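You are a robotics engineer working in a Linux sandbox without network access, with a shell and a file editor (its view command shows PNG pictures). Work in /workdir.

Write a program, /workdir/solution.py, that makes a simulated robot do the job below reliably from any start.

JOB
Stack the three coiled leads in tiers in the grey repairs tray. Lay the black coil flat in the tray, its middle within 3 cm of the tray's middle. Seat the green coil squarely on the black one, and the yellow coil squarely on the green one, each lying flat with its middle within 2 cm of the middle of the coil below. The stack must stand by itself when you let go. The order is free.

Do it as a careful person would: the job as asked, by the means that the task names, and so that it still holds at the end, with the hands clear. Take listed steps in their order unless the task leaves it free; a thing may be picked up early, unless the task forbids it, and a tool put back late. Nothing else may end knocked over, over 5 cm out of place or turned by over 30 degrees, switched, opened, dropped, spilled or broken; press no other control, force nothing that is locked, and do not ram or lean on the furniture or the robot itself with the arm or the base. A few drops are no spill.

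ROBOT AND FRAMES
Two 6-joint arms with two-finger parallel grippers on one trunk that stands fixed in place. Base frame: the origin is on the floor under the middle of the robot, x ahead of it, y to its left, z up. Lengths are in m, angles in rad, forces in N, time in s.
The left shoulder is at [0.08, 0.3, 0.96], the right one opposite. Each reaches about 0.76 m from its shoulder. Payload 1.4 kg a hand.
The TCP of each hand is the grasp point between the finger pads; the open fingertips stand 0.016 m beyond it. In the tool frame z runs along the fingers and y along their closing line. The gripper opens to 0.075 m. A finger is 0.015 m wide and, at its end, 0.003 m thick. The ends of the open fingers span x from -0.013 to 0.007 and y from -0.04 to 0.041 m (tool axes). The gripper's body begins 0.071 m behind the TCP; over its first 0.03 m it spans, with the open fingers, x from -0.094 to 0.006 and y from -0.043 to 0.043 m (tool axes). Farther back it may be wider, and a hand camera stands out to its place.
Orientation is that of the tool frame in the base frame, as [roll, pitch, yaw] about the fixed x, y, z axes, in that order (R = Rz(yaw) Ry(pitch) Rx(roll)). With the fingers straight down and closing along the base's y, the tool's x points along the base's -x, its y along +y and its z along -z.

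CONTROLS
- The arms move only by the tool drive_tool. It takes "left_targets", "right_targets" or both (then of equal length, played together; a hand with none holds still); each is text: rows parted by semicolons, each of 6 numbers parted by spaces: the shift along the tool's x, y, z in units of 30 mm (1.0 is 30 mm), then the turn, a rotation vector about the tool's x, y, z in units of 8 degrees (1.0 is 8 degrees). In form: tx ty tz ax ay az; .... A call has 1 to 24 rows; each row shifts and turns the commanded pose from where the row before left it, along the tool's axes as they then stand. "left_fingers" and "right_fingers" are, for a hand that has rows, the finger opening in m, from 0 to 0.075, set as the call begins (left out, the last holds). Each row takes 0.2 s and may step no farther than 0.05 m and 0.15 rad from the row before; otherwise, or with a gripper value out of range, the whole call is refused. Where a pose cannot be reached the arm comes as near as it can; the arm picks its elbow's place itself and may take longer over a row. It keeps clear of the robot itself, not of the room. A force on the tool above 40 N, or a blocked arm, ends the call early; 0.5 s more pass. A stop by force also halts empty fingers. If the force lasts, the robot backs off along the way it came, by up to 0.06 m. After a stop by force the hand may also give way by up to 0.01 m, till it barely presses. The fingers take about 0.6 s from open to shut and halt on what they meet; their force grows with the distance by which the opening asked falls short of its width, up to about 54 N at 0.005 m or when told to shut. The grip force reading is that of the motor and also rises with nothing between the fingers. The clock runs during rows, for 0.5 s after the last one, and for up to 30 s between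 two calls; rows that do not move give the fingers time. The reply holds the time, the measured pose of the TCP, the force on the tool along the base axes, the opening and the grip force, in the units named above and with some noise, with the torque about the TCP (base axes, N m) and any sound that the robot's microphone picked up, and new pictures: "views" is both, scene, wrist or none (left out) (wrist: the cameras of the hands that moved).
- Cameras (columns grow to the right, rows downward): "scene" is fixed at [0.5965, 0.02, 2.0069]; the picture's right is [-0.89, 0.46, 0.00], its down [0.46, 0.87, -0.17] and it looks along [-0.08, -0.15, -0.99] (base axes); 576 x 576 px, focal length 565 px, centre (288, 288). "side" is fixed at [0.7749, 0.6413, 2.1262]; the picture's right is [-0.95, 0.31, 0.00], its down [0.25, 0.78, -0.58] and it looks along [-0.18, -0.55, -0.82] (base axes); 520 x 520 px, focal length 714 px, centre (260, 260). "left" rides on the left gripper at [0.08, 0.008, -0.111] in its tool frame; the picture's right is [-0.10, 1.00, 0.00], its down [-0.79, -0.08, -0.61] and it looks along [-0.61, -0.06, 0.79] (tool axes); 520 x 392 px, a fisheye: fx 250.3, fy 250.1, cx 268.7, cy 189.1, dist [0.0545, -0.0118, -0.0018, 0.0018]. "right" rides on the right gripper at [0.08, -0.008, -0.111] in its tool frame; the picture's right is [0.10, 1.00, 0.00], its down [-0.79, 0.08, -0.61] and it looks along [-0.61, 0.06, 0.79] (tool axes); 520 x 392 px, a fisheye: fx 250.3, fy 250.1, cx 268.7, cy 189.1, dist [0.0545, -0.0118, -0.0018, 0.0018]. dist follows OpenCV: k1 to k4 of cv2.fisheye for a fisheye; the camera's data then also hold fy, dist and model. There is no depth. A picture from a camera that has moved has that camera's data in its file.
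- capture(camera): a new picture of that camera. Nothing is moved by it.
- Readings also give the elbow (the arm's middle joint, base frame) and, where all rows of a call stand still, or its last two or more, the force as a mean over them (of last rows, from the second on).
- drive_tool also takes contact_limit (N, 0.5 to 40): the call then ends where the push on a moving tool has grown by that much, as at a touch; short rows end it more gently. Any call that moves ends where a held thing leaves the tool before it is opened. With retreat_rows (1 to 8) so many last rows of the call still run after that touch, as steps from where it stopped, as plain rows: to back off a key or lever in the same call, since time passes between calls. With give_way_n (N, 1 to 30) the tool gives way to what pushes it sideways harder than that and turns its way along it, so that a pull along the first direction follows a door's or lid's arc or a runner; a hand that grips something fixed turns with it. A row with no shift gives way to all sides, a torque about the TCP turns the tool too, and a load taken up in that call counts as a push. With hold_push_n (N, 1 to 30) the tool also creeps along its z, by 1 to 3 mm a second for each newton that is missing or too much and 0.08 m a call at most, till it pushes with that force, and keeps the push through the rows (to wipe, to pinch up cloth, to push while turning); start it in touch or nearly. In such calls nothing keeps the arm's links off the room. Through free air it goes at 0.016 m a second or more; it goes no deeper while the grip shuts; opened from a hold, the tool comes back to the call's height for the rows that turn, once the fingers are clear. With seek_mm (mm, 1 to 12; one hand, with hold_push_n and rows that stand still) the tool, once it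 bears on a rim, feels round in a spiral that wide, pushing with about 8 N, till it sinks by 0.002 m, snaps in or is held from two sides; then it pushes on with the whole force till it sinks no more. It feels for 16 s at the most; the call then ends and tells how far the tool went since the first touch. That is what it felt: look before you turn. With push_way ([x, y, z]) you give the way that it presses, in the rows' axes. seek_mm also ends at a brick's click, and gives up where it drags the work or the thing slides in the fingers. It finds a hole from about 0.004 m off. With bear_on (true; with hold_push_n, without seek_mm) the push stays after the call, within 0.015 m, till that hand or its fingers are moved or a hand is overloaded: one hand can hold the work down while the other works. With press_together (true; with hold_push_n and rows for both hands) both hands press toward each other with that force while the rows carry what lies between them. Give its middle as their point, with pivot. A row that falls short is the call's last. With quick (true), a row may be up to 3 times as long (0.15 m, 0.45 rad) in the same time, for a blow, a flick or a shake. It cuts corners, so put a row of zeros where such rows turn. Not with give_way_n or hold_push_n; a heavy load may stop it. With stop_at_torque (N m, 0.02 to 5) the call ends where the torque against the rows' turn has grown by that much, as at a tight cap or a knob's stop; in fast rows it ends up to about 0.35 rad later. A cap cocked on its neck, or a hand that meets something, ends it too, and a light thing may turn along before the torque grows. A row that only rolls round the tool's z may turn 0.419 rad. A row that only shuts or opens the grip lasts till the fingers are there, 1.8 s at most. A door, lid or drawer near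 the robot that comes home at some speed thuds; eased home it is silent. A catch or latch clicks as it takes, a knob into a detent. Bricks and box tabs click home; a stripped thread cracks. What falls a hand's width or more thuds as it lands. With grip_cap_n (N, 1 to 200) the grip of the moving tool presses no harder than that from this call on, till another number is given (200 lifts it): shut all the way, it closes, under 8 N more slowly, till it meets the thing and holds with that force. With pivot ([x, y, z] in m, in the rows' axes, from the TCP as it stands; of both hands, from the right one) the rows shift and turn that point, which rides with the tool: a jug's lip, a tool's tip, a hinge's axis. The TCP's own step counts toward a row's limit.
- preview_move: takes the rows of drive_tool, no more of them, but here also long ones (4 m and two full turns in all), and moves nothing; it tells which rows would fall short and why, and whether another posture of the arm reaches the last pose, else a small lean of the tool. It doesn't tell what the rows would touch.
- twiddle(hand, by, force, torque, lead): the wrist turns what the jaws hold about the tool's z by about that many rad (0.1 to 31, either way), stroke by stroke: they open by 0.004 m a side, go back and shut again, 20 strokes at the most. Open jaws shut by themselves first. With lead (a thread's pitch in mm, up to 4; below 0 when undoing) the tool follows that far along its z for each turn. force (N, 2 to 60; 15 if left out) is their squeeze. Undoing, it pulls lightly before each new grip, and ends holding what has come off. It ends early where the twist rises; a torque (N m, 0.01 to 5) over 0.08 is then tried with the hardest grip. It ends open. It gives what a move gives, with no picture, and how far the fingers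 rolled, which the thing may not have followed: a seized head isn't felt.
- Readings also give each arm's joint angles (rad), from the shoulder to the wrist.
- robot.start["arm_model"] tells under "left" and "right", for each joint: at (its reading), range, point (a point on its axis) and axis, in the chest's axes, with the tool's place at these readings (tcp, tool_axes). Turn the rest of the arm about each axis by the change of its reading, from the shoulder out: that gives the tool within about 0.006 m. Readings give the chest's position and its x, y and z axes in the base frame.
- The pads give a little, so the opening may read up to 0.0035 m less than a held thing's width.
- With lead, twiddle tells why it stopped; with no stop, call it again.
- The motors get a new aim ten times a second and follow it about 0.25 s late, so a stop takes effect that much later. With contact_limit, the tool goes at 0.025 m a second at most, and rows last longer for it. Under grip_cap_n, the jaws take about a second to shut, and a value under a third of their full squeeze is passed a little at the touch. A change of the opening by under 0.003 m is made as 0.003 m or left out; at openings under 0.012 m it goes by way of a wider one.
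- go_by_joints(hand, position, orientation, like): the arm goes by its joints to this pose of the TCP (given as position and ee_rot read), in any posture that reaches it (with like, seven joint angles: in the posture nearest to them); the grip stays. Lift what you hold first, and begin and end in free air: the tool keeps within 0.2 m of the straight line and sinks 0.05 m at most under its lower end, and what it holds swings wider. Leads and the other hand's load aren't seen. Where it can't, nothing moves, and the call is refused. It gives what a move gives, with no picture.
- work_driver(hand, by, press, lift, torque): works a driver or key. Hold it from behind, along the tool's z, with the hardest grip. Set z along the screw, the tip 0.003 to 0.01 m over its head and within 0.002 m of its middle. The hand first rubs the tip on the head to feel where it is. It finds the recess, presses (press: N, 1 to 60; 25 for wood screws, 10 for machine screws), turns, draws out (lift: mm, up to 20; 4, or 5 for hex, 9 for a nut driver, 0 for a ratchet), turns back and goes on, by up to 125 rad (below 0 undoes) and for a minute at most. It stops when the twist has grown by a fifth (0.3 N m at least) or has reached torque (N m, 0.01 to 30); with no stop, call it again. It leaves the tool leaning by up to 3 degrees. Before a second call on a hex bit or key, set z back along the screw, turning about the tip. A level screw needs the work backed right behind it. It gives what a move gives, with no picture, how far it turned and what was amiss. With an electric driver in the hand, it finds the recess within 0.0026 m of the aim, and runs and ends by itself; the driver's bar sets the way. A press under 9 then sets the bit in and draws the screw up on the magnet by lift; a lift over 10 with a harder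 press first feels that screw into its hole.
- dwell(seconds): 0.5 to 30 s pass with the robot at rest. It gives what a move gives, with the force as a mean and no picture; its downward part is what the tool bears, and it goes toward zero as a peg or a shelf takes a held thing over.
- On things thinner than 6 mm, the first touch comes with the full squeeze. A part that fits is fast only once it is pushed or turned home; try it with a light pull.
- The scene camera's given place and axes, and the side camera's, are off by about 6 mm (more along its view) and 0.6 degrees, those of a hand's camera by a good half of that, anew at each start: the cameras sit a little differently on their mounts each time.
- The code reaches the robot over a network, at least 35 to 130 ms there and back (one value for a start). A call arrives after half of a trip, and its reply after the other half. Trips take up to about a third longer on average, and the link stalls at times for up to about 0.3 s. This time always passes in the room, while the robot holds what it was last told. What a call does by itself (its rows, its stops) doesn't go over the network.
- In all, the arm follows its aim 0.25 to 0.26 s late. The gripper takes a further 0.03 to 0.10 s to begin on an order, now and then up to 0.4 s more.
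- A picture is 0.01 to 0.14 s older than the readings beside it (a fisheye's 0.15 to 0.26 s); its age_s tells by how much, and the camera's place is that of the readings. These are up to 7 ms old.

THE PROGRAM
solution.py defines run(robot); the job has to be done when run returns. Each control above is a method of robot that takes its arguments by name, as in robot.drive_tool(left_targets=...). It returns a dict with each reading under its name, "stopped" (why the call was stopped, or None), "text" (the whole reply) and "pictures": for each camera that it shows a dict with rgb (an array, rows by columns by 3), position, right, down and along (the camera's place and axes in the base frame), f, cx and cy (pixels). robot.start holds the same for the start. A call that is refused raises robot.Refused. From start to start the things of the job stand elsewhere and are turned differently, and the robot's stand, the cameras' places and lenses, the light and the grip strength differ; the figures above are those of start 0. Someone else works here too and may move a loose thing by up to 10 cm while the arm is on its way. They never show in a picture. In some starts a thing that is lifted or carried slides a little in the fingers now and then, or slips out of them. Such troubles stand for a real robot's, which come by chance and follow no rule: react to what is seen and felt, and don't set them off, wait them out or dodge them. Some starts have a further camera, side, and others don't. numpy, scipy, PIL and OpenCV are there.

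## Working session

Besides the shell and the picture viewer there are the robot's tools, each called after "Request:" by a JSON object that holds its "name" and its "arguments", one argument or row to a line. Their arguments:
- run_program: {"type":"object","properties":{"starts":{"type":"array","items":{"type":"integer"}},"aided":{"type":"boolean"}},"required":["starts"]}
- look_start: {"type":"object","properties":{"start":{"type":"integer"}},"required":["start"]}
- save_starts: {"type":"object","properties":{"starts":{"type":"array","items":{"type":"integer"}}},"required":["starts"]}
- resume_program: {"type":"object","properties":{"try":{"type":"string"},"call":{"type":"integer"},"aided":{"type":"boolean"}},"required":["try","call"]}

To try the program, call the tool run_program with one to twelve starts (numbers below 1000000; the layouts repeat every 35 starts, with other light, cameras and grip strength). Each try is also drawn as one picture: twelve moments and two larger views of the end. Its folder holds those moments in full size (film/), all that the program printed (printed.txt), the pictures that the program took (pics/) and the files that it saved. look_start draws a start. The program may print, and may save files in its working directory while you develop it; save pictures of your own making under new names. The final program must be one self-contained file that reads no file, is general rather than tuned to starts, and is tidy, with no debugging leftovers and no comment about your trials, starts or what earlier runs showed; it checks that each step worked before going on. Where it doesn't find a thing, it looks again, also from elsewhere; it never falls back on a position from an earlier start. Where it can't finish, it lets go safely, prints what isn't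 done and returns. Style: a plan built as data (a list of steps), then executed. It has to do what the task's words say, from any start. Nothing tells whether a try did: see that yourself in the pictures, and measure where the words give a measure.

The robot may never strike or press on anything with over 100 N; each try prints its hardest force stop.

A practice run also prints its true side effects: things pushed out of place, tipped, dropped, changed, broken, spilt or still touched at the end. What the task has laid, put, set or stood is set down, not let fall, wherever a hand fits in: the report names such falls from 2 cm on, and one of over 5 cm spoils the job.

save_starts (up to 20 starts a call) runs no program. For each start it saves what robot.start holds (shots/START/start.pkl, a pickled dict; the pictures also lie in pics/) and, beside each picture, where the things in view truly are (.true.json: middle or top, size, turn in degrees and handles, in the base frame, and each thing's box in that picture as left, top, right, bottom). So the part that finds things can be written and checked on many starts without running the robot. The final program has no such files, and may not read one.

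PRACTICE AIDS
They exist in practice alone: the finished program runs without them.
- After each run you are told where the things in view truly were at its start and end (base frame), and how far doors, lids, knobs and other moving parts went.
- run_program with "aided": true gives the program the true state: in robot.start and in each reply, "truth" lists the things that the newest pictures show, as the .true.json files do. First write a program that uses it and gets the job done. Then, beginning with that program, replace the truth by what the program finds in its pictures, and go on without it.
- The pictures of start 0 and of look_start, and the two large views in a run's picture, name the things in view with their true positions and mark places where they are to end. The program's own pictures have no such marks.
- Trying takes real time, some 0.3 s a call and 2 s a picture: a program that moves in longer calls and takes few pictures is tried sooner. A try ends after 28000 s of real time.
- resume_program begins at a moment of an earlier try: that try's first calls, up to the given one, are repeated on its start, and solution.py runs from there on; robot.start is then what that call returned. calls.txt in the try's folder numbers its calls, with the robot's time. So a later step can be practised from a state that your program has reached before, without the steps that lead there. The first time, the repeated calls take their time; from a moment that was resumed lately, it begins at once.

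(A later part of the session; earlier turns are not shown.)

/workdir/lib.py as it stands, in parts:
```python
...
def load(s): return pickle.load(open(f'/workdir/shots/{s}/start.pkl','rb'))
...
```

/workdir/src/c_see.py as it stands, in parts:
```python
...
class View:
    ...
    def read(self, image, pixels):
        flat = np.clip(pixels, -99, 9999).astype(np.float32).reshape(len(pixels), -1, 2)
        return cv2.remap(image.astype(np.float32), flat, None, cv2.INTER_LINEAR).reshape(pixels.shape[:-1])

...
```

```bash
cd /workdir && cat dbg.py t7.py t13.py; ls; cat t18.py t19.py t20.py; cat sum.py sum3.py show.sh mk.sh
```

```text
import pickle,functools
np.set_printoptions(precision=3,suppress=True,linewidth=170)
LOG=[];S={'truth':None,'pic':0,'n':0,'clock':0}
def mm(v): return str(np.round(np.asarray(v)*1e3).astype(int).tolist()).replace(',','')
class Spy:
    def __init__(s,r): s.r=r;s.start=r.start;s.Refused=r.Refused;S['truth']=r.start.get('truth')
    def __getattr__(s,n):
        f=getattr(s.r,n)
        def g(**k):
            try: rep=f(**k)
            except s.r.Refused as e: print('      !! REFUSED',n,str(e)[:200]);raise
            S['n']+=1;S['clock']=rep.get('clock',S['clock'])
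            if n=='capture' and rep.get('truth') and k['camera']=='scene': S['truth']=rep['truth']
            if n=='capture': S['wtruth']=rep.get('truth')
            if n!='capture': S['rep']=rep
            odd=[l[:200] for l in rep['text'].split('\n') if n!='capture' and l and not l.startswith(('left_','right_','chest','clock','left joints','right joints','truth','Picture','picture'))]
            if rep.get('stopped') or 'out of reach' in rep['text'] or any('thud' in l or 'sound' in l for l in odd): print('      !! call',S['n'],odd)
            return rep
        return g
def true_near(p,name='coiled lead'):
    ts=[t for t in S['truth'] or [] if t['name']==name and 'centre' in t]
    if not ts: return ''
    t=min(ts,key=lambda t:length(np.array(t['centre'])-p));return 'T%s tilt %s'%(mm(t['centre']),t.get('tilt'))
def wrap(cls,name,before=None,after=None):
    f=getattr(cls,name)
    def g(self,*a,**k):
        if before: before(self,*a,**k)
        r=f(self,*a,**k)
        if after: after(self,r,*a,**k)
        return r
    setattr(cls,name,g)
def a_survey(w,r,*a):
    b=w.bench;print('SURVEY call',S['n'],'t%.0f'%S['clock'],'tray',b.tray and mm(b.tray.p[:2]),true_near(b.tray.p,'repairs tray') if b.tray else '',*['| %s %s t%.0f %s'%(c,mm(p.p),np.degrees(tilt_of(p)),true_near(p.p)) for c,p in b.coils.items()])
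wrap(Worker,'survey',after=a_survey)
def b_take(w,arm,c,g): print(' TAKE',arm.hand,c,'angle %.0f pitch %.0f reach %.3f'%(np.degrees(bearing(g.p)),np.degrees(tilt_of(g)),arm.outward(w.bench.coils[c].p)[1]))
def a_take(w,r,arm,c,g): print('   take ->',r,'w',arm.opening,'err',mm(arm.pose.p-compose(w.bench.coils[c],g).p),'read z',mm(arm.reading.p[2]),'F',S['rep'][arm.hand+'_force'])
wrap(Worker,'take',b_take,a_take)
wrap(Worker,'lay',lambda w,arm,t:print(' LAY',arm.hand,w.load.colour,t),lambda w,r,*a:print('   lay ->',r))
wrap(Worker,'release',lambda w,arm,c:print('   release',mm(c.p),'tilt %.0f'%np.degrees(tilt_of(c)),'reach %.3f'%arm.outward(c.p)[1],'offset',mm(arm.offset),'high',mm(arm.pose.p[2]-compose(c,w.load.grasp).p[2])))
wrap(Worker,'put_back',lambda w,arm:print('   PUT BACK w',arm.opening))
wrap(Worker,'draw',lambda w,arm,c,h,s:print(' DRAW',arm.hand,c,'pitch %.0f roll %.0f'%(np.degrees(tilt_of(h)),np.degrees(np.arctan2(h.R[2,1],-h.R[2,0]))),mm(s),'reach %.3f'%arm.outward(w.bench.coils[c].p)[1]),lambda w,r,*a:print('   draw ->',r))
wrap(Bench,'unchanged',after=lambda b,r,*a:r or print('   CHANGED',true_near(a[1])))
def a_go(arm,r,*st,**k):
    if not k.get('free',True) or k.get('step',1)<.02 or length(arm.pose.p-st[-1].p)>.008: print('     go',mm(st[-1].p),'err',mm(arm.pose.p-st[-1].p),'F',S['rep'][arm.hand+'_force'],'w',arm.opening,'' if r else 'FALSE')
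wrap(Arm,'go',after=a_go)
def a_search(v,r,c,g,*a):
    print('    see@%d'%S['n'],'wrist' if 'dist' in v.picture else 'scene',c,'d',mm(r.pose.p-g.p),np.degrees(rotvec(r.pose.R@g.R.T)).round(),'q%.2f s%.2f'%r[1:],'' if 'dist' in v.picture else mm(r.pose.p)+true_near(r.pose.p))
    m=v.open<.5
    LOG.append(('search',S['n'],dict({k:x for k,x in v.picture.items() if k!='rgb'},png=cv2.imencode('.png',np.ascontiguousarray(v.picture['rgb']))[1]),v.origin,np.packbits(m),c,tuple(g),a,tuple(r.pose),r[1:],S['truth']))
wrap(View,'search',after=a_search)
def b_follow(arm,poses,free=True,**k): S['pre']=(arm.trim.copy(),arm.joints(arm.pose))
def a_follow(arm,r,poses,free=True,**k):
    q=arm.posture(poses[-1])
    LOG.append(('follow',S['n'],arm.hand,free,r,q,joints_for(arm.hand,arm.aim),np.delete(np.array(S['rep'][arm.hand+'_joint angles']),2)-[0,0,0,0,np.pi/2,0],S['pre'],arm.brace.copy(),arm.burden,np.array([arm.posture(p) for p in poses]),joints_for(arm.hand,arm.reading)))
    if arm.burden and arm.burden[1][2]>0: print('     press err',mm(arm.pose.p-poses[-1].p),np.degrees(rotvec(arm.pose.R@poses[-1].R.T)).round(),'aim',mm(arm.aim.p-arm.reading.p),'F',S['rep'][arm.hand+'_force'])
wrap(Arm,'follow',b_follow,a_follow)
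def picof(v): return dict({k:x for k,x in v.picture.items() if k!='rgb'},png=cv2.imencode('.png',np.ascontiguousarray(v.picture['rgb']))[1]),v.origin,np.packbits(v.open<.5)
def a_marks(v,r,c,coil): LOG.append(('marks',S['n'],*picof(v),c,tuple(coil),S['wtruth']));print('    marks',len(r[0]))
wrap(View,'marks',after=a_marks)
def a_trace(v,r,c,marks,poses): S['trace']=(v,r.copy(),poses)
wrap(View,'trace',after=a_trace)
def b_check(w,arm): S['g']=w.load.grasp
def a_check(w,_,arm):
    v,r,poses=S['trace'];a=compose(arm.pose,inverse(w.load.grasp));k=np.argmin([length(p.R-a.R)+length(p.p-a.p) for p in poses])
    ts=[t for t in S['wtruth'] or [] if t['name']=='coiled lead' and 'centre' in t];t=min(ts,key=lambda t:length(np.array(t['centre'])-a.p)) if ts else {}
    print('    hold@%d'%S['n'],'match %.2f/%.2f'%(r[k],r.max()),'slide',np.round(SLIDES[k]*[57.3,57.3,1e3]).astype(int),'tilt %.0f'%np.degrees(tilt_of(a)),'true',t.get('tilt'),t and mm(t['centre'][2]-a.p[2]),'w',arm.opening)
    LOG.append(('trace',S['n'],*picof(v),tuple(arm.pose),tuple(S['g']),t))
wrap(Worker,'check_grasp',b_check,a_check)
real_run=run
def run(robot):
    try: real_run(Spy(robot))
    finally:
        pickle.dump(LOG,open('log.pkl','wb'));print('END calls',S['n'],'clock',S['clock']);print('\n'*3000)
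exec(open('lib.py').read())
import glob,os
def cases(pattern,want=None):
    for f in sorted(glob.glob(f'runs/{pattern}/log.pkl')):
        d=os.path.dirname(f)
        for e in pickle.load(open(f,'rb')):
            if e[0]!='search': continue
            _,n,pic,origin,m,c,g,a,r,q,tr=e[:11];wrist='dist' in pic
            if want and not want(wrist,c,n,d): continue
            if 'png' in pic: pic=dict(pic,rgb=cv2.imdecode(pic['png'],1))
            else:
                fs=[x for x in glob.glob(f'{d}/pics/*.png') if np.allclose(json.load(open(x[:-4]+'.json'))['position'],pic['position'],atol=1e-4)]
                pic=dict(pic,rgb=cv2.imread(sorted(fs)[0])[...,::-1].copy())
            v=View(pic,origin-pic['position']);m=np.unpackbits(m)[:v.open.size].reshape(v.open.shape)>0;m[:125]&=('010_' not in d);v.open[m]=0
            yield d,n,v,c,Pose(*g),a,Pose(*r),q,tr
if __name__=='__main__':
    ims=[]
    for d,n,v,c,g,a,r,q,tr in cases(sys.argv[1],lambda w,c,n,d:w and c in sys.argv[2]):
        f=v.search(c,g,*a);print(d,n,'old',((r.p-g.p)*1e3).round(),'%.2f'%q[0],'new',((f.pose.p-g.p)*1e3).round(),np.degrees(rotvec(f.pose.R@g.R.T)).round(),'q%.2f s%.2f'%f[1:])
        im=draw(v,[(c,f.pose,(0,0,255))],1)[:220];ims.append(im);ims.append(cv2.cvtColor((v.solid(c,1900)*255).astype(np.uint8),cv2.COLOR_GRAY2BGR)[:220])
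    ims=ims[:24]
    while len(ims)%4: ims.append(ims[0]*0)
    cv2.imwrite('v/t.png',np.vstack([np.hstack(ims[k:k+4]) for k in range(0,len(ims),4)]))
exec(open('t7.py').read().split("if __name__")[0])
# usage: t13.py run:n,n,n run:n ... -> v/t.png
ims=[]
for arg in sys.argv[1:]:
    run,ns=arg.split(':');ns=[int(x) for x in ns.split(',')]
    for d,n,v,c,g,a,r,q,tr in cases(run,lambda w,c,n,d:n in ns):
        f=v.search(c,g,*a);print(d,n,'old',((r.p-g.p)*1e3).round(),'%.2f'%q[0],'new',((f.pose.p-g.p)*1e3).round(),np.degrees(rotvec(f.pose.R@g.R.T)).round(),'q%.2f s%.2f'%f[1:])
        wrist='dist' in v.picture
        if not wrist: v.open[:]=np.maximum(v.open,0)
        rgb=v.picture['rgb'];v.picture=dict(v.picture,rgb=(255*(rgb/255.)**.65).astype(np.uint8))
        im=draw(v,[(c,f.pose,(0,0,255))],1 if wrist else 3)
        if not wrist:
            x,y=(v.project(g.p)*3).astype(int);im=cv2.copyMakeBorder(im,300,300,300,300,0)[y+300-150:y+300+150,x+300-260:x+300+260]
        im=np.ascontiguousarray(im[:300]);cv2.putText(im,'%s %d'%(run[4:],n),(4,16),0,.5,(0,255,255),1);ims.append(im)
while len(ims)%3: ims.append(ims[0]*0)
cv2.imwrite('v/t.png',np.vstack([np.hstack(ims[k:k+3]) for k in range(0,len(ims),3)]))
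ana3.py
avg.py
col.py
dbg.py
dbgx.py
e1.py
e2.py
e3.py
e4.py
e5.py
explib.py
kin.py
kin0.py
lib.py
mk.sh
mont.py
o1.txt
o2.txt
pics
runs
shots
show.sh
solution.py
src
src_v1
src_v2
start0
sum.py
sum2.py
sum3.py
summ.py
t1.py
t10.py
t11.py
t12.py
t13.py
t14.py
t15.py
t16.py
t17.py
t18.py
t19.py
t2.py
t20.py
t3.py
t4.py
t5.py
t6.py
t7.py
t8.py
t9.py
tile.py
v
x1.py
x2.py
x3.py
zoom.py
zoom2.py
exec(open('t7.py').read().split("if __name__")[0])
def multi(self,colour,guess,span,free,k=4):
    points, _, out = self.silhouette(COIL_OUTLINE, guess)
    shifts = block(*(0.005 * np.arange(-n, n + 1) for n in np.round(np.array(span) / 0.005)))[:, None]
    pixels = self.project(carry(guess, points) + shifts)
    scale = self.picture["f"] / length(guess.p - self.origin)
    image, score = self.solid(colour, scale), 0
    for step in (0.0025, 0.006):
        inside, outside = pixels - step * scale * out, pixels + step * scale * out
        sight = self.read(self.open, inside) * self.read(self.open, outside)
        score += (sight * (self.read(image, inside) - self.read(image, outside))).sum(1)
    res=[]
    for _ in range(k):
        s=shifts[score.argmax(),0];res.append((score.max(),s,self.fit(colour,shifted(guess,s),free)))
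        score=np.where(np.linalg.norm(shifts[:,0]-s,axis=1)<0.014,-np.inf,score)
    return res
if __name__=='__main__':
  for d,n,v,c,g,a,r,q,tr in cases('01[5-9]*',lambda w,c,n,d:w):
    if q[0]>0.8: continue
    print(d[5:],n,c,'old',((r.p-g.p)*1e3).round(),'%.2f'%q[0],*['| %.0f %s q%.2f s%.2f'%(sc,((f.pose.p-g.p)*1e3).round().astype(int),f.quality,f.shown) for sc,s,f in multi(v,c,g,*a)])
exec(open('t18.py').read().split("if __name__")[0].replace("exec(open('t7.py').read().split(\"",'')  if 0 else open('t7.py').read().split("if __name__")[0])
src=open('t18.py').read();exec(src[src.index('def multi'):src.rindex('if __name__')])
import time
rows=[]
for d,n,v,c,g,a,r,q,tr in cases('01[5-9]*',lambda w,c,n,d:w and c=='black'):
    base=v.maps['black'].copy();out=[]
    for k in (0,0.4,0.6):
        plain=1-np.maximum(v.maps['yellow'],v.maps['green'])
        v.maps['black']=np.maximum(base,k*plain*(1-v.maps['wood']))
        fs=[f for _,_,f in multi(v,c,g,*a,k=3)]
        out.append(max(fs,key=lambda f:f.quality*f.shown**.3))
    rows.append([q[0]]+[f.quality for f in out])
    if max(length(f.pose.p-r.p) for f in out)>0.005: print(d[5:],n,'old',((r.p-g.p)*1e3).round(),'%.2f'%q[0],*['| %s q%.2f s%.2f'%(((f.pose.p-g.p)*1e3).round().astype(int),f.quality,f.shown) for f in out])
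print(len(rows),np.mean(rows,0))
exec(open('t7.py').read().split("if __name__")[0])
src=open('t18.py').read();exec(src[src.index('def multi'):src.rindex('if __name__')])
rows=[]
for d,n,v,c,g,a,r,q,tr in cases('01[5-9]*',lambda w,c,n,d:not w):
    fs=[f for _,_,f in multi(v,c,g,(.05,.05,0),a[1],k=3)]
    f=max(fs,key=lambda f:f.quality*f.shown**.3);rows.append((q[0],q[1],f.quality,f.shown))
    if length(f.pose.p-r.p)>0.003 or q[0]<.7 or q[1]<.35: print(d[5:],n,c,'old',((r.p-g.p)*1e3).round(),'q%.2f s%.2f'%q,*['| %s q%.2f s%.2f'%(((f.pose.p-g.p)*1e3).round().astype(int),f.quality,f.shown) for f in fs])
print(len(rows),np.mean(rows,0))
import re,sys,glob,math
for d in sorted(sum([glob.glob('runs/'+p) for p in sys.argv[1:]],[])):
    L=[l.rstrip() for l in open(d+'/printed.txt') if l.strip()];ev=[]
    for l in L:
        w=l.split()
        if w[0] in('TAKE','DRAW'): ev.append(('T' if w[0]=='TAKE' else 'D')+w[1][0]+w[2][0])
        elif w[0]=='LAY' and w[3][0]=='[': ev.append('via')
        elif w[0]=='release': ev.append('t%s/h%s'%(w[w.index('tilt')+1],w[-1]))
        elif w[0]=='CHANGED': ev.append('CHG')
        elif w[0]=='PUT': ev.append('BACK')
        elif '-> False' in l: ev.append('x')
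        elif w[0]=='!!': ev.append('SLIP' if 'left the tool' in l else 'FORCE' if 'passed its limit' in l else 'BLOCK' if 'blocked' in l else 'OOR' if 'out of reach' in l else 'REF' if 'REFUSED' in l else 'snd')
        elif w[0] in('Not','Traceback'): ev.append(l[:30])
    last=[l for l in L if l.startswith('SURVEY')][-1]
    P={m[0]:(int(m[1]),int(m[2])) for m in re.findall(r'\| (\w+) \[(\d+) (-?\d+) ',last)};m=re.search(r'tray \[(\d+) (-?\d+)',last);P['tray']=m and (int(m[1]),int(m[2]))
    off=[round(math.dist(P[a],P[b])) if P.get(a) and P.get(b) else None for a,b in(('black','tray'),('green','black'),('yellow','green'))]
    print(d[5:],off,' '.join(ev),L[-1][10:])
import re,sys,glob,numpy as np
V=lambda s:np.array([int(x) for x in s.split()])
for d in sorted(sum([glob.glob('runs/'+p) for p in sys.argv[1:]],[])):
    L=[l.rstrip() for l in open(d+'/printed.txt') if l.strip()];pend=None;hov=None
    for l in L:
        w=l.split()
        if w[0]=='LAY': col=w[2];hand=w[1][0];hov=None;ns=0
        elif w[0].startswith('see@') and w[1]=='scene':
            m=re.search(r'q([\d.]+) s([\d.]+) \[(.*?)\](?:T\[(.*?)\] tilt (\d+))?',l);hov=m;ns+=1
        elif w[0]=='release' and hov: pend=(V(re.search(r'\[(.*?)\]',l)[1]),w[w.index('tilt')+1],w[-1])
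        elif w[0]=='SURVEY' and pend:
            m=re.search(col+r' \[(.*?)\] t\d+ T\[(.*?)\]',l)
            if m and hov[4]:
                sf,tf,sh,th=V(m[1]),V(m[2]),V(hov[3]),V(hov[4]);e=(sf-pend[0])[:2]
                if np.hypot(*e)>=float(5): print(d[5:],hand,col,'err',e,'= sight',((sf-tf)-(sh-th))[:2],'+ move',((tf-th)-(pend[0]-sh))[:2],'q',hov[1],'s',hov[2],'n',ns,'tilt plan',pend[1],'hover true',hov[5],'dz',(th-sh)[2],'h',pend[2])
            pend=None
cd /workdir; pat=$1; shift; for r in "$@"; do for d in runs/$r; do echo "== $d"; grep -v '^$' $d/printed.txt | grep -E "$pat" | cut -c1-${W:-250}; done; done
cd /workdir; cat src/a_head.py src/b_arm.py src/c_see.py src/d_plan.py src/e_run.py $1 > solution.py; python -c "import solution"
```

```bash
cd /workdir && grep -v '^$' runs/021_start707/printed.txt | cut -c1-190 | sed -n 1,140p; cat lib.py
```

```text
SURVEY call 5 t7 tray [511 -21] T[520 -17 925] tilt 0 | black [503 300 915] t0 T[514 307 915] tilt 0 | green [478 -326 915] t0 T[486 -320 915] tilt 0 | yellow [746 -330 915] t0 T[751 -326 91
 TAKE left black angle 151 pitch 42 reach 0.423
    see@7 wrist black d [40 58 -1] [-5.  2. -0.] q0.75 s0.90 
   take -> False w 0.0419 err [1 2 47] read z 970 F [-0.4, -1.0, 2.9]
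SURVEY call 9 t17 tray [511 -21] T[520 -17 925] tilt 0 | green [478 -326 915] t0 T[486 -320 915] tilt 0 | yellow [746 -330 915] t0 T[751 -326 915] tilt 0 | black [556 371 915] t0 T[567 378 9
 TAKE left black angle -164 pitch 35 reach 0.481
    see@11 wrist black d [13 8 -5] [-1.  0. -0.] q0.96 s0.93 
     go [527 420 968] err [-1 -1 -1] F [-4.5, -1.6, -1.9] w 0.0419 
    see@13 wrist black d [1 0 0] [-0. -1. -0.] q0.97 s0.92 
     go [527 420 923] err [1 0 1] F [0.2, -0.1, 1.5] w 0.0419 
    marks 769
   take -> True w 0.0234 err [1 0 1] read z 918 F [-1.9, 0.1, 0.6]
 LAY left black tray
    hold@19 match 0.87/0.87 slide [0 0 0] tilt 1 true 0 -1 w 0.0234
    hold@21 match 0.74/0.74 slide [0 0 0] tilt 2 true 1 -3 w 0.0234
    see@22 scene black d [6 9 0] [ 0.  0. -1.] q0.91 s0.67 [518 -12 1040]T[526 -6 1037] tilt 1
     go [512 34 999] err [-2 1 -3] F [6.4, -3.5, 1.3] w 0.0234 
    hold@24 match 0.78/0.78 slide [0 0 0] tilt 0 true 2 -4 w 0.0234
    see@25 scene black d [0 0 0] [ 0. -0. -0.] q0.91 s0.67 [509 -21 987]T[517 -13 983] tilt 2
     go [512 34 940] err [1 0 4] F [4.1, -2.8, -0.3] w 0.0234 
     go [512 34 925] err [1 -3 5] F [-6.4, 5.1, -1.2] w 0.0234 
   release [511 -21 919] tilt 0 reach 0.540 offset [-8 0 6] high 2
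     go [513 31 969] err [2 1 2] F [-8.8, 6.2, -3.7] w 0.0354 
   lay -> True
SURVEY call 31 t52 tray [514 -25] T[523 -21 925] tilt 0 | green [478 -326 915] t0 T[486 -320 915] tilt 0 | yellow [746 -330 915] t0 T[751 -326 915] tilt 0 | black [513 -23 919] t0 T[520 -16 
 TAKE right green angle 76 pitch 42 reach 0.399
    see@33 wrist green d [20 0 18] [-1. -6. -0.] q0.95 s0.90 
     go [437 -374 968] err [1 0 1] F [-3.3, -0.5, -2.8] w 0.0419 
    see@35 wrist green d [1 1 3] [-1. -6. -0.] q1.01 s0.97 
     go [437 -374 923] err [1 1 1] F [0.1, 0.2, 1.4] w 0.0419 
    marks 692
   take -> True w 0.0178 err [0 0 1] read z 937 F [-1.5, 0.4, 1.8]
 LAY right green black
    hold@41 match 0.83/0.83 slide [0 6 0] tilt 6 true 5 -5 w 0.0173
    hold@43 match 0.75/0.76 slide [0 6 6] tilt 9 true 9 -9 w 0.0171
    see@44 scene green d [14 -22 0] [-1.  0. -2.] q0.87 s0.60 [528 -43 1035]T[539 -37 1027] tilt 9
     go [486 -79 1005] err [-3 -2 -3] F [-9.3, -8.7, -6.9] w 0.0168 
    hold@46 match 0.49/0.50 slide [-2 12  8] tilt 7 true 6 -13 w 0.0168
    see@47 scene green d [-2 -5 0] [-0.  0. -1.] q0.78 s0.47 [508 -30 989]T[519 -21 976] tilt 6
     go [484 -81 1007] err [8 6 14] F [-5.9, -4.5, -7.6] w 0.0168 
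    hold@49 match 0.51/0.51 slide [-2 14  8] tilt 13 true 2 -16 w 0.0168
    see@50 scene green d [-1 3 0] [-0. -0. -1.] q0.73 s0.53 [518 -16 1015]T[529 -6 999] tilt 2
     go [484 -81 1007] err [-4 -4 -13] F [4.6, 4.3, -0.5] w 0.0168 
    hold@52 match 0.57/0.57 slide [-2 14  8] tilt 7 true 4 -15 w 0.0168
    see@53 scene green d [-1 -1 0] [-0.  0. -1.] q0.71 s0.43 [506 -29 984]T[516 -18 969] tilt 4
     go [484 -81 1007] err [9 7 5] F [-7.5, -6.7, -8.9] w 0.0168 
     go [486 -80 978] err [-7 -4 2] F [-5.4, -4.2, -5.7] w 0.0168 
     go [486 -80 963] err [-8 -5 13] F [-3.8, -2.5, 1.8] w 0.0168 
   release [512 -24 953] tilt 4 reach 0.531 offset [-10 -26 -13] high 10
     go [480 -85 1006] err [-5 -4 3] F [-0.9, -0.5, -1.2] w 0.0347 
   lay -> True
     go [240 -300 1010] err [-8 -4 1] F [2.4, 1.9, 3.1] w 0.0347 
SURVEY call 60 t94 tray [514 -25] T[523 -21 925] tilt 0 | yellow [746 -330 915] t0 T[751 -326 915] tilt 0 | black [513 -23 919] t0 T[520 -16 919] tilt 0 | green [506 -26 949] t0 T[514 -20 95
 DRAW right yellow pitch 52 roll 0 [-120 1 0] reach 0.675
     go [697 -330 980] err [6 0 25] F [-14.2, 1.4, -1.0] w 0.0 
    see@62 wrist yellow d [-30 -30 -15] [0. 0. 0.] q0.00 s0.55 
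   draw -> False
     go [240 -300 1010] err [-5 -1 -13] F [2.4, -0.5, 0.5] w 0.035 
SURVEY call 64 t107 tray [514 -25] T[523 -21 925] tilt 0 | yellow [746 -330 915] t0 T[751 -326 915] tilt 0 | black [513 -23 919] t0 T[520 -16 919] tilt 0 | green [506 -26 949] t0 T[514 -20 9
 DRAW right yellow pitch 49 roll 30 [-116 5 0] reach 0.666
     go [698 -328 980] err [-4 0 -9] F [-4.4, -1.1, -3.3] w 0.0 
    see@66 wrist yellow d [28 0 13] [ 0. 12. -0.] q0.95 s0.83 
     go [698 -328 980] err [-2 1 -4] F [-28.9, 1.8, -10.6] w 0.0 
    see@68 wrist yellow d [8 1 12] [ 2.  8. -0.] q0.93 s1.00 
     go [698 -328 980] err [-6 -1 -13] F [13.3, -1.7, 3.1] w 0.0 
    see@70 wrist yellow d [-25 4 -11] [-1. -3.  0.] q0.97 s1.00 
     go [698 -328 980] err [-10 -1 1] F [-5.4, -0.6, -2.2] w 0.0 
    see@72 wrist yellow d [5 -2 10] [-1. -4.  0.] q1.01 s0.92 
     go [698 -328 980] err [-6 0 -16] F [-4.6, -0.3, -0.7] w 0.0 
   draw -> False
     go [240 -300 1010] err [11 0 25] F [2.2, -0.4, 3.9] w 0.035 
SURVEY call 75 t128 tray [514 -25] T[523 -21 925] tilt 0 | yellow [746 -330 915] t0 T[751 -326 915] tilt 0 | black [513 -23 919] t0 T[520 -16 919] tilt 0 | green [506 -26 949] t0 T[514 -20 9
 DRAW right yellow pitch 49 roll -30 [-117 5 0] reach 0.667
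     go [698 -328 980] err [-15 -2 -16] F [7.9, -0.3, 4.4] w 0.0 
    see@77 wrist yellow d [13 3 27] [-1. -4. -0.] q0.98 s0.72 
     go [698 -328 980] err [-8 0 -12] F [6.5, -0.3, 1.3] w 0.0 
    see@79 wrist yellow d [6 3 10] [-1. -3.  0.] q0.96 s0.83 
     go [698 -328 980] err [-8 -1 0] F [-12.2, 0.4, -4.5] w 0.0 
    see@81 wrist yellow d [3 1 8] [-0. -4.  0.] q0.93 s0.92 
     go [698 -328 980] err [-8 0 -8] F [-14.4, -0.5, -3.8] w 0.0 
    see@83 wrist yellow d [3 1 6] [-0. -5.  0.] q0.94 s0.90 
     go [698 -328 980] err [-6 -1 -4] F [-13.0, 0.0, -3.6] w 0.0 
   draw -> False
     go [240 -300 1010] err [11 0 25] F [3.5, 0.4, 3.6] w 0.035 
SURVEY call 86 t147 tray [514 -25] T[523 -21 925] tilt 0 | yellow [746 -330 915] t0 T[752 -325 915] tilt 0 | black [513 -23 919] t0 T[520 -16 919] tilt 0 | green [506 -26 949] t0 T[514 -20 9
 DRAW right yellow pitch 46 roll 55 [-117 5 0] reach 0.667
     go [699 -328 981] err [-11 -1 -8] F [-4.0, -0.8, 0.0] w 0.0 
    see@88 wrist yellow d [20 0 32] [ 1. -6.  0.] q0.97 s0.77 
     go [699 -328 981] err [-5 0 3] F [6.5, -1.0, 3.0] w 0.0 
    see@90 wrist yellow d [4 1 8] [-2. -4. -0.] q0.97 s0.88 
     go [699 -328 981] err [-5 0 -27] F [10.0, -1.0, 2.0] w 0.0 
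    see@92 wrist yellow d [-2 0 0] [-0. -4. -0.] q0.96 s0.82 
     go [699 -328 936] err [-7 -1 -5] F [10.2, -0.6, 4.1] w 0.0 
     press err [-7 -1 -6] [-0. -0. -0.] aim [-8 4 -18] F [9.5, -2.0, 7.5]
     press err [-27 0 -34] [ 0. 13.  1.] aim [9 2 17] F [8.3, -0.9, 1.6]
     go [582 -323 936] err [-27 0 -34] F [8.3, -0.9, 1.6] w 0.0 
     go [560 -323 947] err [5 -1 3] F [-6.8, 0.7, -2.1] w 0.0 
   draw -> True
      !! call 98 ['right hand out of reach, approached as far as the arm can: row 14 (row 14: joint 4 at its end (1 is at the shoulder); short by 0.011 m and 0.035 rad)']
     go [240 -300 1010] err [21 -5 31] F [2.8, -0.9, 3.3] w 0.035 FALSE
      !! call 99 ['right hand out of reach, approached as far as the arm can: row 1 (row 1: joint 4 at its end (1 is at the shoulder); short by 0.014 m and 0.017 rad)']
     go [241 -304 1070] err [38 -1 -20] F [-3.2, 0.8, -3.7] w 0.035 FALSE
     go [240 -300 1010] err [11 0 16] F [2.5, -0.5, 3.2] w 0.035 
SURVEY call 102 t176 tray [514 -25] T[523 -21 925] tilt 0 | black [513 -23 919] t0 T[520 -16 919] tilt 0 | green [506 -25 949] t0 T[514 -20 950] tilt 0 | yellow [694 -328 915] t0 T[700 -324 
 DRAW right yellow pitch 46 roll 0 [-83 3 0] reach 0.633
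    see@104 wrist yellow d [6 0 15] [-0. -7.  0.] q0.94 s0.85 
     go [647 -326 981] err [2 0 18] F [-10.2, 1.2, -4.8] w 0.0 
    see@106 wrist yellow d [13 0 26] [-1. -8.  0.] q0.93 s0.92 
     go [647 -326 981] err [4 0 -27] F [13.7, 0.0, 4.2] w 0.0 
    see@108 wrist yellow d [29 -16 -4] [ 0.  0. -0.] q0.22 s0.87 
   draw -> False
     go [240 -300 1010] err [-1 -1 11] F [2.1, -0.2, 3.7] w 0.035 
SURVEY call 110 t191 tray [514 -25] T[523 -21 925] tilt 0 | black [513 -23 919] t0 T[520 -16 919] tilt 0 | green [506 -26 949] t0 T[514 -20 950] tilt 0 | yellow [695 -328 915] t0 T[700 -324 
 TAKE right yellow angle -139 pitch 47 reach 0.615
    see@112 wrist yellow d [14 10 23] [-3. -3.  0.] q0.93 s0.88 
     go [683 -270 968] err [3 -1 14] F [-4.0, -0.7, -1.2] w 0.0419 
    see@114 wrist yellow d [30 1 23] [ 3.  9. -0.] q0.93 s0.98 
   take -> False w 0.0419 err [16 12 77] read z 1000 F [-4.0, -0.7, -1.2]
SURVEY call 116 t206 tray [514 -25] T[523 -21 925] tilt 0 | black [513 -23 919] t0 T[520 -16 919] tilt 0 | green [506 -25 949] t0 T[514 -20 950] tilt 0 | yellow [695 -328 915] t0 T[700 -324 
 TAKE right yellow angle 11 pitch 47 reach 0.615
    see@118 wrist yellow d [16 -1 27] [-1. -5. -0.] q0.93 s0.88 
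     go [676 -382 968] err [2 -1 16] F [-10.8, 1.7, -4.5] w 0.0419 
    see@120 wrist yellow d [35 4 13] [-1. 12. -0.] q0.86 s1.00 
   take -> False w 0.0419 err [17 -3 87] read z 1010 F [-10.8, 1.7, -4.5]
SURVEY call 122 t221 tray [514 -25] T[523 -21 925] tilt 0 | black [513 -23 919] t0 T[520 -16 919] tilt 0 | green [506 -26 949] t0 T[514 -20 950] tilt 0 | yellow [695 -328 915] t0 T[700 -324 
 TAKE right yellow angle -16 pitch 47 reach 0.615
     go [654 -368 968] err [-5 0 9] F [-8.2, -0.5, -3.5] w 0.0419 
    see@124 wrist yellow d [43 0 6] [ 3. 13. -0.] q0.86 s1.00 
   take -> False w 0.0419 err [-6 -2 54] read z 977 F [-8.2, -0.5, -3.5]
SURVEY call 126 t233 tray [514 -25] T[523 -21 925] tilt 0 | black [513 -23 919] t0 T[520 -16 919] tilt 0 | green [506 -26 949] t0 T[514 -20 950] tilt 0 | yellow [695 -328 915] t0 T[700 -324 
 TAKE right yellow angle -139 pitch 47 reach 0.615
    see@128 wrist yellow d [13 11 24] [-1. -4.  0.] q0.94 s0.90 
     go [683 -270 968] err [1 -2 21] F [-12.3, -1.6, -5.4] w 0.0419 
    see@130 wrist yellow d [42 2 6] [ 5. 14. -0.] q0.84 s1.00 
   take -> False w 0.0419 err [13 12 88] read z 1011 F [-12.3, -1.6, -5.4]
     go [240 -300 1010] err [1 0 -9] F [4.1, 1.5, 3.2] w 0.035 
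SURVEY call 132 t248 tray [514 -25] T[523 -21 925] tilt 0 | black [513 -23 919] t0 T[520 -16 919] tilt 0 | green [506 -26 949] t0 T[514 -20 950] tilt 0 | yellow [695 -328 915] t0 T[700 -324 
 TAKE right yellow angle 11 pitch 47 reach 0.615
    see@134 wrist yellow d [17 -1 26] [-1. -5. -0.] q0.92 s0.88 
     go [676 -382 968] err [0 0 14] F [-10.0, 0.4, -3.8] w 0.0419 
import pickle,json,time,sys
for f in ('a_head','b_arm','c_see','d_plan'):
    try: src=open(f'/workdir/src/{f}.py').read()
    except FileNotFoundError: continue
    exec(compile(src,f'/workdir/src/{f}.py','exec'))
np.set_printoptions(precision=4,suppress=True,linewidth=170)
def load(s): return pickle.load(open(f'/workdir/shots/{s}/start.pkl','rb'))
def truth(s):
    T=json.load(open(f'/workdir/shots/{s}/pics/000_scene.true.json'))['things']
    cs=[t for t in T if t['name']=='coiled lead'];tr=[t for t in T if t['name']=='repairs tray' and 'top' in t][0]
    d={c:Pose(np.array(t['centre']),turn(2,rad(t['yaw']))) for c,t in zip(COLOURS,cs)}
    d['tray']=Pose(np.array(tr['top'])+[0,0,.021],turn(2,rad(tr['yaw']+90)))
    return d
def wrap(a,m=360): return (a+m/2)%m-m/2
def draw(v,items,sc=2):
    im=cv2.resize(np.ascontiguousarray(v.picture['rgb'][...,::-1]),None,fx=sc,fy=sc,interpolation=cv2.INTER_CUBIC)
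    m=cv2.resize(v.open,None,fx=sc,fy=sc,interpolation=cv2.INTER_NEAREST)<.5
    im[m]=im[m]*.7+np.array([70,0,70])*.9
    for kind,pose,col in items:
        _,px,_=v.silhouette(TRAY_OUTLINE if kind=='tray' else COIL_OUTLINE,pose)
        for q in px: cv2.circle(im,tuple(int(t) for t in (q+.5)*sc),1,col,-1)
    return im
```

```bash
cd /workdir && cat > t21.py <<'E'
exec(open('lib.py').read())
np.set_printoptions(precision=0,suppress=True,linewidth=200)
import glob
for f in glob.glob(f'runs/{sys.argv[1]}/log.pkl'):
  for e in pickle.load(open(f,'rb')):
    if e[0]!='follow': continue
    _,n,hand,free,r,q,qa,qr,pre,brace,burden,qs,qfk=e
    if len(sys.argv)>2 and hand[0]!=sys.argv[2]: continue
    f=lambda v:' '.join('%4d'%x for x in np.round(np.array(v)*1e3))
    print('%3d'%n,hand[0],'F' if free else '-','L' if burden else '-','move',f(q-pre[1]),'| aim-q',f(qa-q),'| got-aim',f(qr-qa),'| trim',f(pre[0]),'| q3',f([q[2],q[3]]))
E
python t21.py 021_start707 r
```

```text
  3 r F - move  632 -390  405 -196   10  630 | aim-q    3  -14    5   -7   -5    5 | got-aim   -3    6   -7    8    7    0 | trim    0    0    0 | q3 1987 1312
 32 r F - move  -57  416  -57 -737 -460  584 | aim-q    3    9    5  -11   -6    5 | got-aim   -4  -14    4   -3  923   -9 | trim    0    0    0 | q3 1932  573
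 34 r F - move    5   71 -136   78   -5    7 | aim-q    4    7   -9    2   -6    5 | got-aim   -3  -10   12  -14  928   -9 | trim   -1    0    0 | q3 1804  636
 37 r - - move    3   40  140 -168   -4    7 | aim-q    3    5   12  -15   -6    5 | got-aim   -2  -10   -5    1  932   -8 | trim   -1    0   -1 | q3 1950  456
 40 r F L move    0  -13 -507  520    0    0 | aim-q    0   -6  -10  -25   -2    8 | got-aim    3    3   20   18  928   -5 | trim   -1    0   -1 | q3 1447  964
 42 r F L move  655  653 -975  497 -192  399 | aim-q    4  -16    4  -41  -14   15 | got-aim   -2  -12   57   -2 1322  -11 | trim   -1    0    0 | q3  480 1456
 45 r F L move   19   44   53   17   84   61 | aim-q    2  -18   20  -22   -1   11 | got-aim   -3    6   13   15 1140   -7 | trim   -1   -1    1 | q3  594 1430
 48 r F L move  -22  -10  -10  -19   77   -8 | aim-q   -4  -13  -57   -6    3    1 | got-aim    6   26   -9   -1  986   -4 | trim    0   -1    3 | q3  618 1404
 51 r F L move  -19   30  -21   64   38   -9 | aim-q   -4  -88  160 -108    4    0 | got-aim    3   24    7   20  911   -3 | trim   -5   -4   -6 | q3  535 1458
 54 r F L move    3   76 -190   99   -2    4 | aim-q    3  -27   16  -25   -7   12 | got-aim   -2    1   27  -54  922  -12 | trim   -2   -2    2 | q3  509 1472
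 55 r - L move   -1  104  -76  104    0    2 | aim-q   -1 -116  194 -111   -1   10 | got-aim    1   -2   14    0  914   -6 | trim   -8   -6   -1 | q3  480 1494
 56 r - - move    1   59  -37   -3   -3   -3 | aim-q   -1  -74  139  -78   -5   -6 | got-aim    1  -36   10    2  920    3 | trim   -8   -6   -1 | q3  651 1381
 58 r - - move    1   83 -314  194   -2    0 | aim-q   -1 -125  192  -90    0   -1 | got-aim    0   17   -7    5  926    1 | trim   -8   -6   -1 | q3  480 1500
 59 r F - move -464 -1050 1238  -70  437 -918 | aim-q  -29  -47   31    0   11  -30 | got-aim    9    4   -6    7   37   11 | trim   -8   -6   -1 | q3 1900 1347
 61 r F - move -116 1367 -1428 -627   20 -106 | aim-q   -3    6    5  -14    5   -5 | got-aim    3  -41    7  -36   -9    2 | trim    0    0    0 | q3  496  727
 63 r F - move    7 -1345 1482  633   -3    4 | aim-q    3  -37   80  -58   -5    5 | got-aim   -5    3   -8   12    8   -7 | trim   -4    0  -15 | q3 1987 1312
 65 r F - move  -85 1363 -1432 -567   34  498 | aim-q    3  -17    5  -14   -4    6 | got-aim   -4    5   42   -3  -59   -6 | trim    0    0    0 | q3  628  698
 67 r F - move    5   95 -198  -60   -1    6 | aim-q    3   17  -50   13    0    6 | got-aim   -3  -26   71  -13  -64   -2 | trim    2    0    6 | q3  480  621
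 69 r F - move    3    2  -23  -72   -3    2 | aim-q    3   -9  -50   15   -4    6 | got-aim   -5   -3   92   -3  -56   -8 | trim    4    0    8 | q3  480  546
 71 r F - move    8   -8  -49  150   -7    2 | aim-q    5  -18  -50   39   -6    2 | got-aim   -5   -2   64    2  -39   -3 | trim    7    0   15 | q3  480  703
 73 r F - move   -1   15   -9  -65    7    0 | aim-q    3   11  -50   20    3    3 | got-aim   -4   -4   67    6  -57   -2 | trim   13    1   15 | q3  480  681
 74 r F - move   75 -1385 1497  601  -29 -507 | aim-q    6   55  -99   29   -6   -2 | got-aim   -6   45  -69   81    4   -1 | trim   15    1   15 | q3 1987 1312
 76 r F - move   -3 1233 -1200 -717  -33 -492 | aim-q   -3  -17    5  -14    4   -6 | got-aim   -1   -9   65   41   53    2 | trim    0    0    0 | q3  619  702
 78 r F - move   12   69 -206    1  -10    6 | aim-q    5   -7  -50   14   -8    6 | got-aim   -5   -5   88    7   84   -1 | trim    9    1    9 | q3  480  732
 80 r F - move    7    8  -37  -52   -6   -1 | aim-q    5  -12  -50   19   -7    0 | got-aim   -8  -24  104  -11   94    2 | trim   14    1   15 | q3  480  701
 82 r F - move    3   31  -51  -20   -2   -2 | aim-q    6   12  -50   18   -3    1 | got-aim   -7  -32   94   -5   92    3 | trim   15    2   15 | q3  480  689
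 84 r F - move    2   20  -47  -17   -4   -2 | aim-q    3   12  -50   18   -8    1 | got-aim   -5  -25   71   -2   98    0 | trim   15    2   15 | q3  480  683
 85 r F - move  -12 -1356 1486  612   44  489 | aim-q   10   55  -99   29    2   18 | got-aim  -10   45  -69   82   -4  -15 | trim   15    3   15 | q3 1987 1312
 87 r F - move -111 1258 -1248 -645   47  909 | aim-q    3  -17    5  -14   -4    6 | got-aim   -8   -9   50   33  -98   -4 | trim    0    0    0 | q3  572  776
 89 r F - move    7   53 -144  -62   -3    5 | aim-q    5   -1  -50    8   -5    8 | got-aim   -5  -25   78    0  -94   -8 | trim    7    0    5 | q3  480  736
 91 r F - move    4   21  -26  -26    1    4 | aim-q    5   28  -50    3   -1    8 | got-aim   -7  -23  115  -14  -97   -5 | trim   10    0    3 | q3  480  719
 94 r - - move    2   65  -69   46   -5   -6 | aim-q    2    7  -50   24   -5   -2 | got-aim   -5  -44  129  -46  -82    4 | trim   12    0   15 | q3  480  750
 95 r - L move    4   39  -81   24   -1   -2 | aim-q    5   43  -50  108  -11   -7 | got-aim   -6  -71  113 -117  -72    9 | trim   12    0   15 | q3  480  750
 96 r - L move  -13 -592  991 -398   13  -12 | aim-q    1   43  -82  191   -1  -21 | got-aim   -3   29  -10   50  -98   -1 | trim   12    0   15 | q3 1530  345
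 97 r - - move    1   11 -196  185   -1    1 | aim-q    3   70 -170   98    0    4 | got-aim   -2   10   10   36  -86   -6 | trim   12    0   15 | q3 1244  770
 98 r F - move  131 -904  731  489  -45 -871 | aim-q    2   60 -153   91   -5   -6 | got-aim  -35   71  -78   31   -6    2 | trim   12    0   15 | q3 1810 1396
 99 r - - move   -1  -23 -109  -18    0   -1 | aim-q   18   41   26    2  -11   -1 | got-aim  -21   28    7   11  -17    2 | trim   12    0   15 | q3 1469 1500
101 r F - move   38 -112  332 -106  -17    4 | aim-q    2   48 -101   38   -5    4 | got-aim   -4    0    0    2   11   -2 | trim   12    0   15 | q3 1810 1396
103 r F - move  -51 1107 -1102 -586    3  -15 | aim-q   -3  -17    5  -13    5    5 | got-aim    5   17    3   24   -9   -2 | trim    0    0    0 | q3  606  851
105 r F - move   -2   51 -137   61   -3   -3 | aim-q   -2   -1  -50   10   -4   -6 | got-aim    4  -17   36  -22    7    1 | trim    2   -1    3 | q3  480  921
107 r F - move   -1    2   15  -46    3    6 | aim-q   -2  -27  103  -78    7    4 | got-aim    0   39  -31   22  -11   -4 | trim    0   -1   -8 | q3  480  862
109 r F - move   40 -1293 1434  507   -6    1 | aim-q   -3  -16  -25   26   -4   -1 | got-aim    0    7  -14    9    6   -1 | trim   -2   -1    8 | q3 1987 1312
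111 r F - move   47 1291 -1227 -662   27  -21 | aim-q    3  -17    5  -13    5   -5 | got-aim   -1   32  -20   22  -57    5 | trim    0    0    0 | q3  720  684
113 r F - move   16   82 -222   94  -12   13 | aim-q    1   -6  -47   10   -4    4 | got-aim   -3   -7   40  -26  -21   -4 | trim    0   -1    3 | q3  480  789
115 r F - move  -60 -1364 1504  545  -12   12 | aim-q   -5  -26   34  -24   -5   -7 | got-aim    3    2  -17    2   10    5 | trim   -2    0   -5 | q3 1987 1312
117 r F - move  -90 1325 -1321 -569 -199  195 | aim-q   -3  -17    5  -13   -5    5 | got-aim    1    8   12    3  416   -2 | trim    0    0    0 | q3  685  722
119 r F - move    2   84 -225   78   -2   -4 | aim-q    0  -14  -16  -12   -6   -5 | got-aim   -1   -7   14   -5  420    3 | trim    0    0    0 | q3  480  788
121 r F - move   90 -1350 1502  544  207 -192 | aim-q    5  -24   53  -44    5   -3 | got-aim    0    5  -19    8   -4    6 | trim   -1    0  -10 | q3 1987 1312
123 r F - move  -16 1336 -1393 -385 -513  550 | aim-q    3  -17    5  -12    4    5 | got-aim   -2    2  -14   38 1026   -3 | trim    0    0    0 | q3  629  890
125 r F - move   10 -1303 1369  394  519 -553 | aim-q    4   -7   24  -32    5   -4 | got-aim   -7    7  -21    6   -6   -1 | trim    3    0   -6 | q3 1987 1312
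127 r F - move   46 1286 -1272 -600   26  -20 | aim-q    3  -17    5  -13    5   -5 | got-aim   -2   33  -28   30  -61   -1 | trim    0    0    0 | q3  718  685
129 r F - move   18   78 -215   90  -18   18 | aim-q    2  -15  -21   -6   -4    4 | got-aim   -5  -19   26  -10  -20   -3 | trim    0   -1    1 | q3  480  791
131 r F - move  -59 -1347 1508  533  -14   11 | aim-q   -2  -26   59  -49   -5   -4 | got-aim    4    8  -11    1   10    6 | trim   -1    0  -12 | q3 1987 1312
133 r F - move  -94 1319 -1352 -542 -198  192 | aim-q   -3  -17    5  -13    5    5 | got-aim    5    9   12    2  404   -4 | trim    0    0    0 | q3  683  723
135 r F - move    1   85 -224   74   -4   -2 | aim-q   -1  -15  -16  -12   -5   -1 | got-aim   -1  -25   53  -19  418    1 | trim    0   -1    0 | q3  480  783
137 r F - move    2   24  -32  -40   -3   -2 | aim-q    2  -26   87  -80   -5    0 | got-aim   -4    3   14   -2  425    0 | trim    0    0   -8 | q3  480  716
139 r F - move    4   35  -96  120   -2    4 | aim-q    3  -44   42  -27    0    5 | got-aim   -4  -15  -11   -2  419   -6 | trim   -2    0   -1 | q3  480  759
141 r F - move    4   48  -36   -7   -7    1 | aim-q    3  -56  170 -133   -5    0 | got-aim   -3   25  -13   12  431   -1 | trim   -1    0  -15 | q3  480  719
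142 r F - move   82 -1332 1349  714  212 -195 | aim-q    3  -25   15   -5    5   -5 | got-aim    0   12  -12   13   -5    2 | trim   -3    0   -1 | q3 1987 1312
144 r F - move  -14 1332 -1365 -426 -511  553 | aim-q    3  -17    5  -12    4    5 | got-aim   -1    0   -9   35 1021    1 | trim    0    0    0 | q3  625  892
146 r F - move    1  111 -142 -142  -11  -15 | aim-q   -1   22  -22  -20   -5   -6 | got-aim   -1  -23   56  -15 1058    3 | trim    2   -1   -5 | q3  480  772
148 r F - move    8  -39  -35  128    1   13 | aim-q   -7   49   41  -70    3   -4 | got-aim   -1   -3    4   -4 1047    0 | trim    1    0    0 | q3  480  865
149 r F - move    8 -1422 1466  517  523 -546 | aim-q    5   -9    4  -10    5   -3 | got-aim    4  -30    2  -18   -1    1 | trim    1    0    0 | q3 1987 1312
152 r F - move   40 1289 -1253 -622   28  -25 | aim-q    3  -17    5  -13    5   -5 | got-aim   -1   12   -7   11  -61    3 | trim    0    0    0 | q3  715  687
154 r F - move   17   93 -227  105  -18   15 | aim-q    1  -41   45  -47   -4    4 | got-aim   -3   -7    8    9  -21   -1 | trim   -1   -1   -3 | q3  480  792
156 r F - move    4   28  -54  -45   -2   -1 | aim-q    3  -39  122 -102    0    0 | got-aim   -3    9  -12    8  -22    0 | trim    0    0  -11 | q3  480  710
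158 r F - move    4   47 -111  151   -2    2 | aim-q    3  -46  111  -70   -5    0 | got-aim   -3   -4   12   -5  -13   -1 | trim   -3    0   -5 | q3  480  766
161 r - - move   -1   79  -20    9    1    1 | aim-q    0  -11   27  -20    0    0 | got-aim   -1   -8  -10    4  -14   -1 | trim   -1    0   -1 | q3  578  705
162 r - - move    0   20  -21   18    7    0 | aim-q    0  -11   27  -20    5    0 | got-aim   -5    3  -15    4  -25   -3 | trim   -1    0   -1 | q3  578  705
165 r F L move    0 -143 -108   19    0    0 | aim-q    0  -58   35  -77   -5  -10 | got-aim   -3   48    5   52   -7    9 | trim   -1    0   -1 | q3  480  718
167 r F L move  656 -223  207  273 -251  240 | aim-q    6   -2  -31   -9  -19   -1 | got-aim   -1   -6   32    9  505    5 | trim   -2    0    2 | q3  731  964
170 r F L move   21 -144  409 -254  -16   15 | aim-q    3  -29    1  -36  -17   -3 | got-aim    0   32   -4   37  535    3 | trim    0    0    0 | q3 1137  713
173 r - L move    1   -4   58  -53   -4    3 | aim-q   -2  -31    4  -37  -16   -4 | got-aim    2   26   12   27  538    3 | trim    0   -1    0 | q3 1191  661
174 r - - move    1   -2   57  -55   -1    1 | aim-q   -2   -8   11  -16    1   -1 | got-aim    0   -3   -4   17  510    4 | trim    0   -1    0 | q3 1259  599
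176 r - - move    0   25 -198  173    0    0 | aim-q   -2    3   -4   -2    1   -1 | got-aim   -1   -3   -9    6  511    1 | trim    0   -1    0 | q3 1081  760
177 r F - move -663 -859  812  640  239 -178 | aim-q   -9  -14    7   -8    6  -11 | got-aim    5    4   -3    4   27    8 | trim    0   -1    0 | q3 1881 1404
```

```bash
cd /workdir && cat > t22.py <<'E'
exec(open('lib.py').read())
import glob
for f in sorted(glob.glob(f'runs/02[01]*/log.pkl')):
  rows={'left':[],'right':[]}
  for e in pickle.load(open(f,'rb')):
    if e[0]!='follow': continue
    _,n,hand,free,r,q,qa,qr,pre,brace,burden,qs,qfk=e
    if free and r: rows[hand].append(qr-qa+brace)
  print(f[5:-8].ljust(14),*['%s n%2d sd %s'%(h[0],len(x),' '.join('%3d'%v for v in 1e3*np.std(x,0))) for h,x in rows.items() if x])
E
python t22.py
```

```text
020_start37    l n 1 sd   0   0   0   0   0   0 r n24 sd   3  13  13  10 468   3
020_start39    l n14 sd 300  14  20  14   4 749 r n16 sd   4  10  12   6 797   4
020_start43    l n10 sd 457  14  13  10   3 490 r n32 sd   7  20  29  22 503   7
020_start48    l n14 sd 680  13  10   9   6 282 r n15 sd   3   9  11   9 338   3
020_start50    l n 9 sd 540  13  12   9   4 572 r n16 sd   4  12  12   8 760   5
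020_start52    l n 8 sd 384  10   9   7   4 1116 r n22 sd   3  15  23  11 533   5
020_start53    l n14 sd 595  12  15  11   6 770 r n18 sd   2  13  17  10 488   3
020_start58    l n23 sd 885  13  16  10   5 553 r n15 sd   3  14  16  12 519   5
020_start59    l n18 sd 639  11  11   9   5 759 r n17 sd   3  10   8   6 578   4
020_start62    l n 7 sd 403   9  19   7   3 273 r n15 sd   5  17  21  17 422   4
020_start63    l n 7 sd 362  14  12  10   5 175 r n13 sd   3  11  14   8 980   4
020_start87    l n14 sd 471  12   9   7   5 946 r n16 sd   3   9   7   7 425   5
021_start700   l n10 sd 609  12  16   9   6 840 r n15 sd   3  11  15   7 358   3
021_start701   l n 8 sd 765  10  11   8   6 1399 r n18 sd   3  15  17  14 594   4
021_start703   l n 7 sd 663  12  10   8   7 774 r n16 sd   3  14  16  11 672   3
021_start705   l n 8 sd 610   8  14   9   4 956 r n16 sd   3   8  10   7 540   3
021_start706   l n 8 sd 738   9  13   8   5 1116 r n17 sd   5  13  13  10 408   6
021_start707   l n 9 sd 602   9  12   8   4 345 r n60 sd   3  19  39  23 400   4
021_start709   l n 8 sd 580  12  16  12   5 1100 r n15 sd   3  11  11   8 782   4
021_start711   l n11 sd 533   9  10   7   6 1209 r n20 sd   4   8   8   7 556   6
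021_start712   l n 6 sd 549  15  14   7   5 801 r n15 sd   3  12  14  10 894   4
021_start714   l n10 sd 607   9   8   6   6 602 r n11 sd   2  11   8   5 636   4
021_start719   l n 7 sd 492  12  10   7   3 454 r n15 sd   2  11  12   9 471   5
021_start721   l n10 sd 346  10   7   4   4 935 r n17 sd   3  11  14  10 464   4
```

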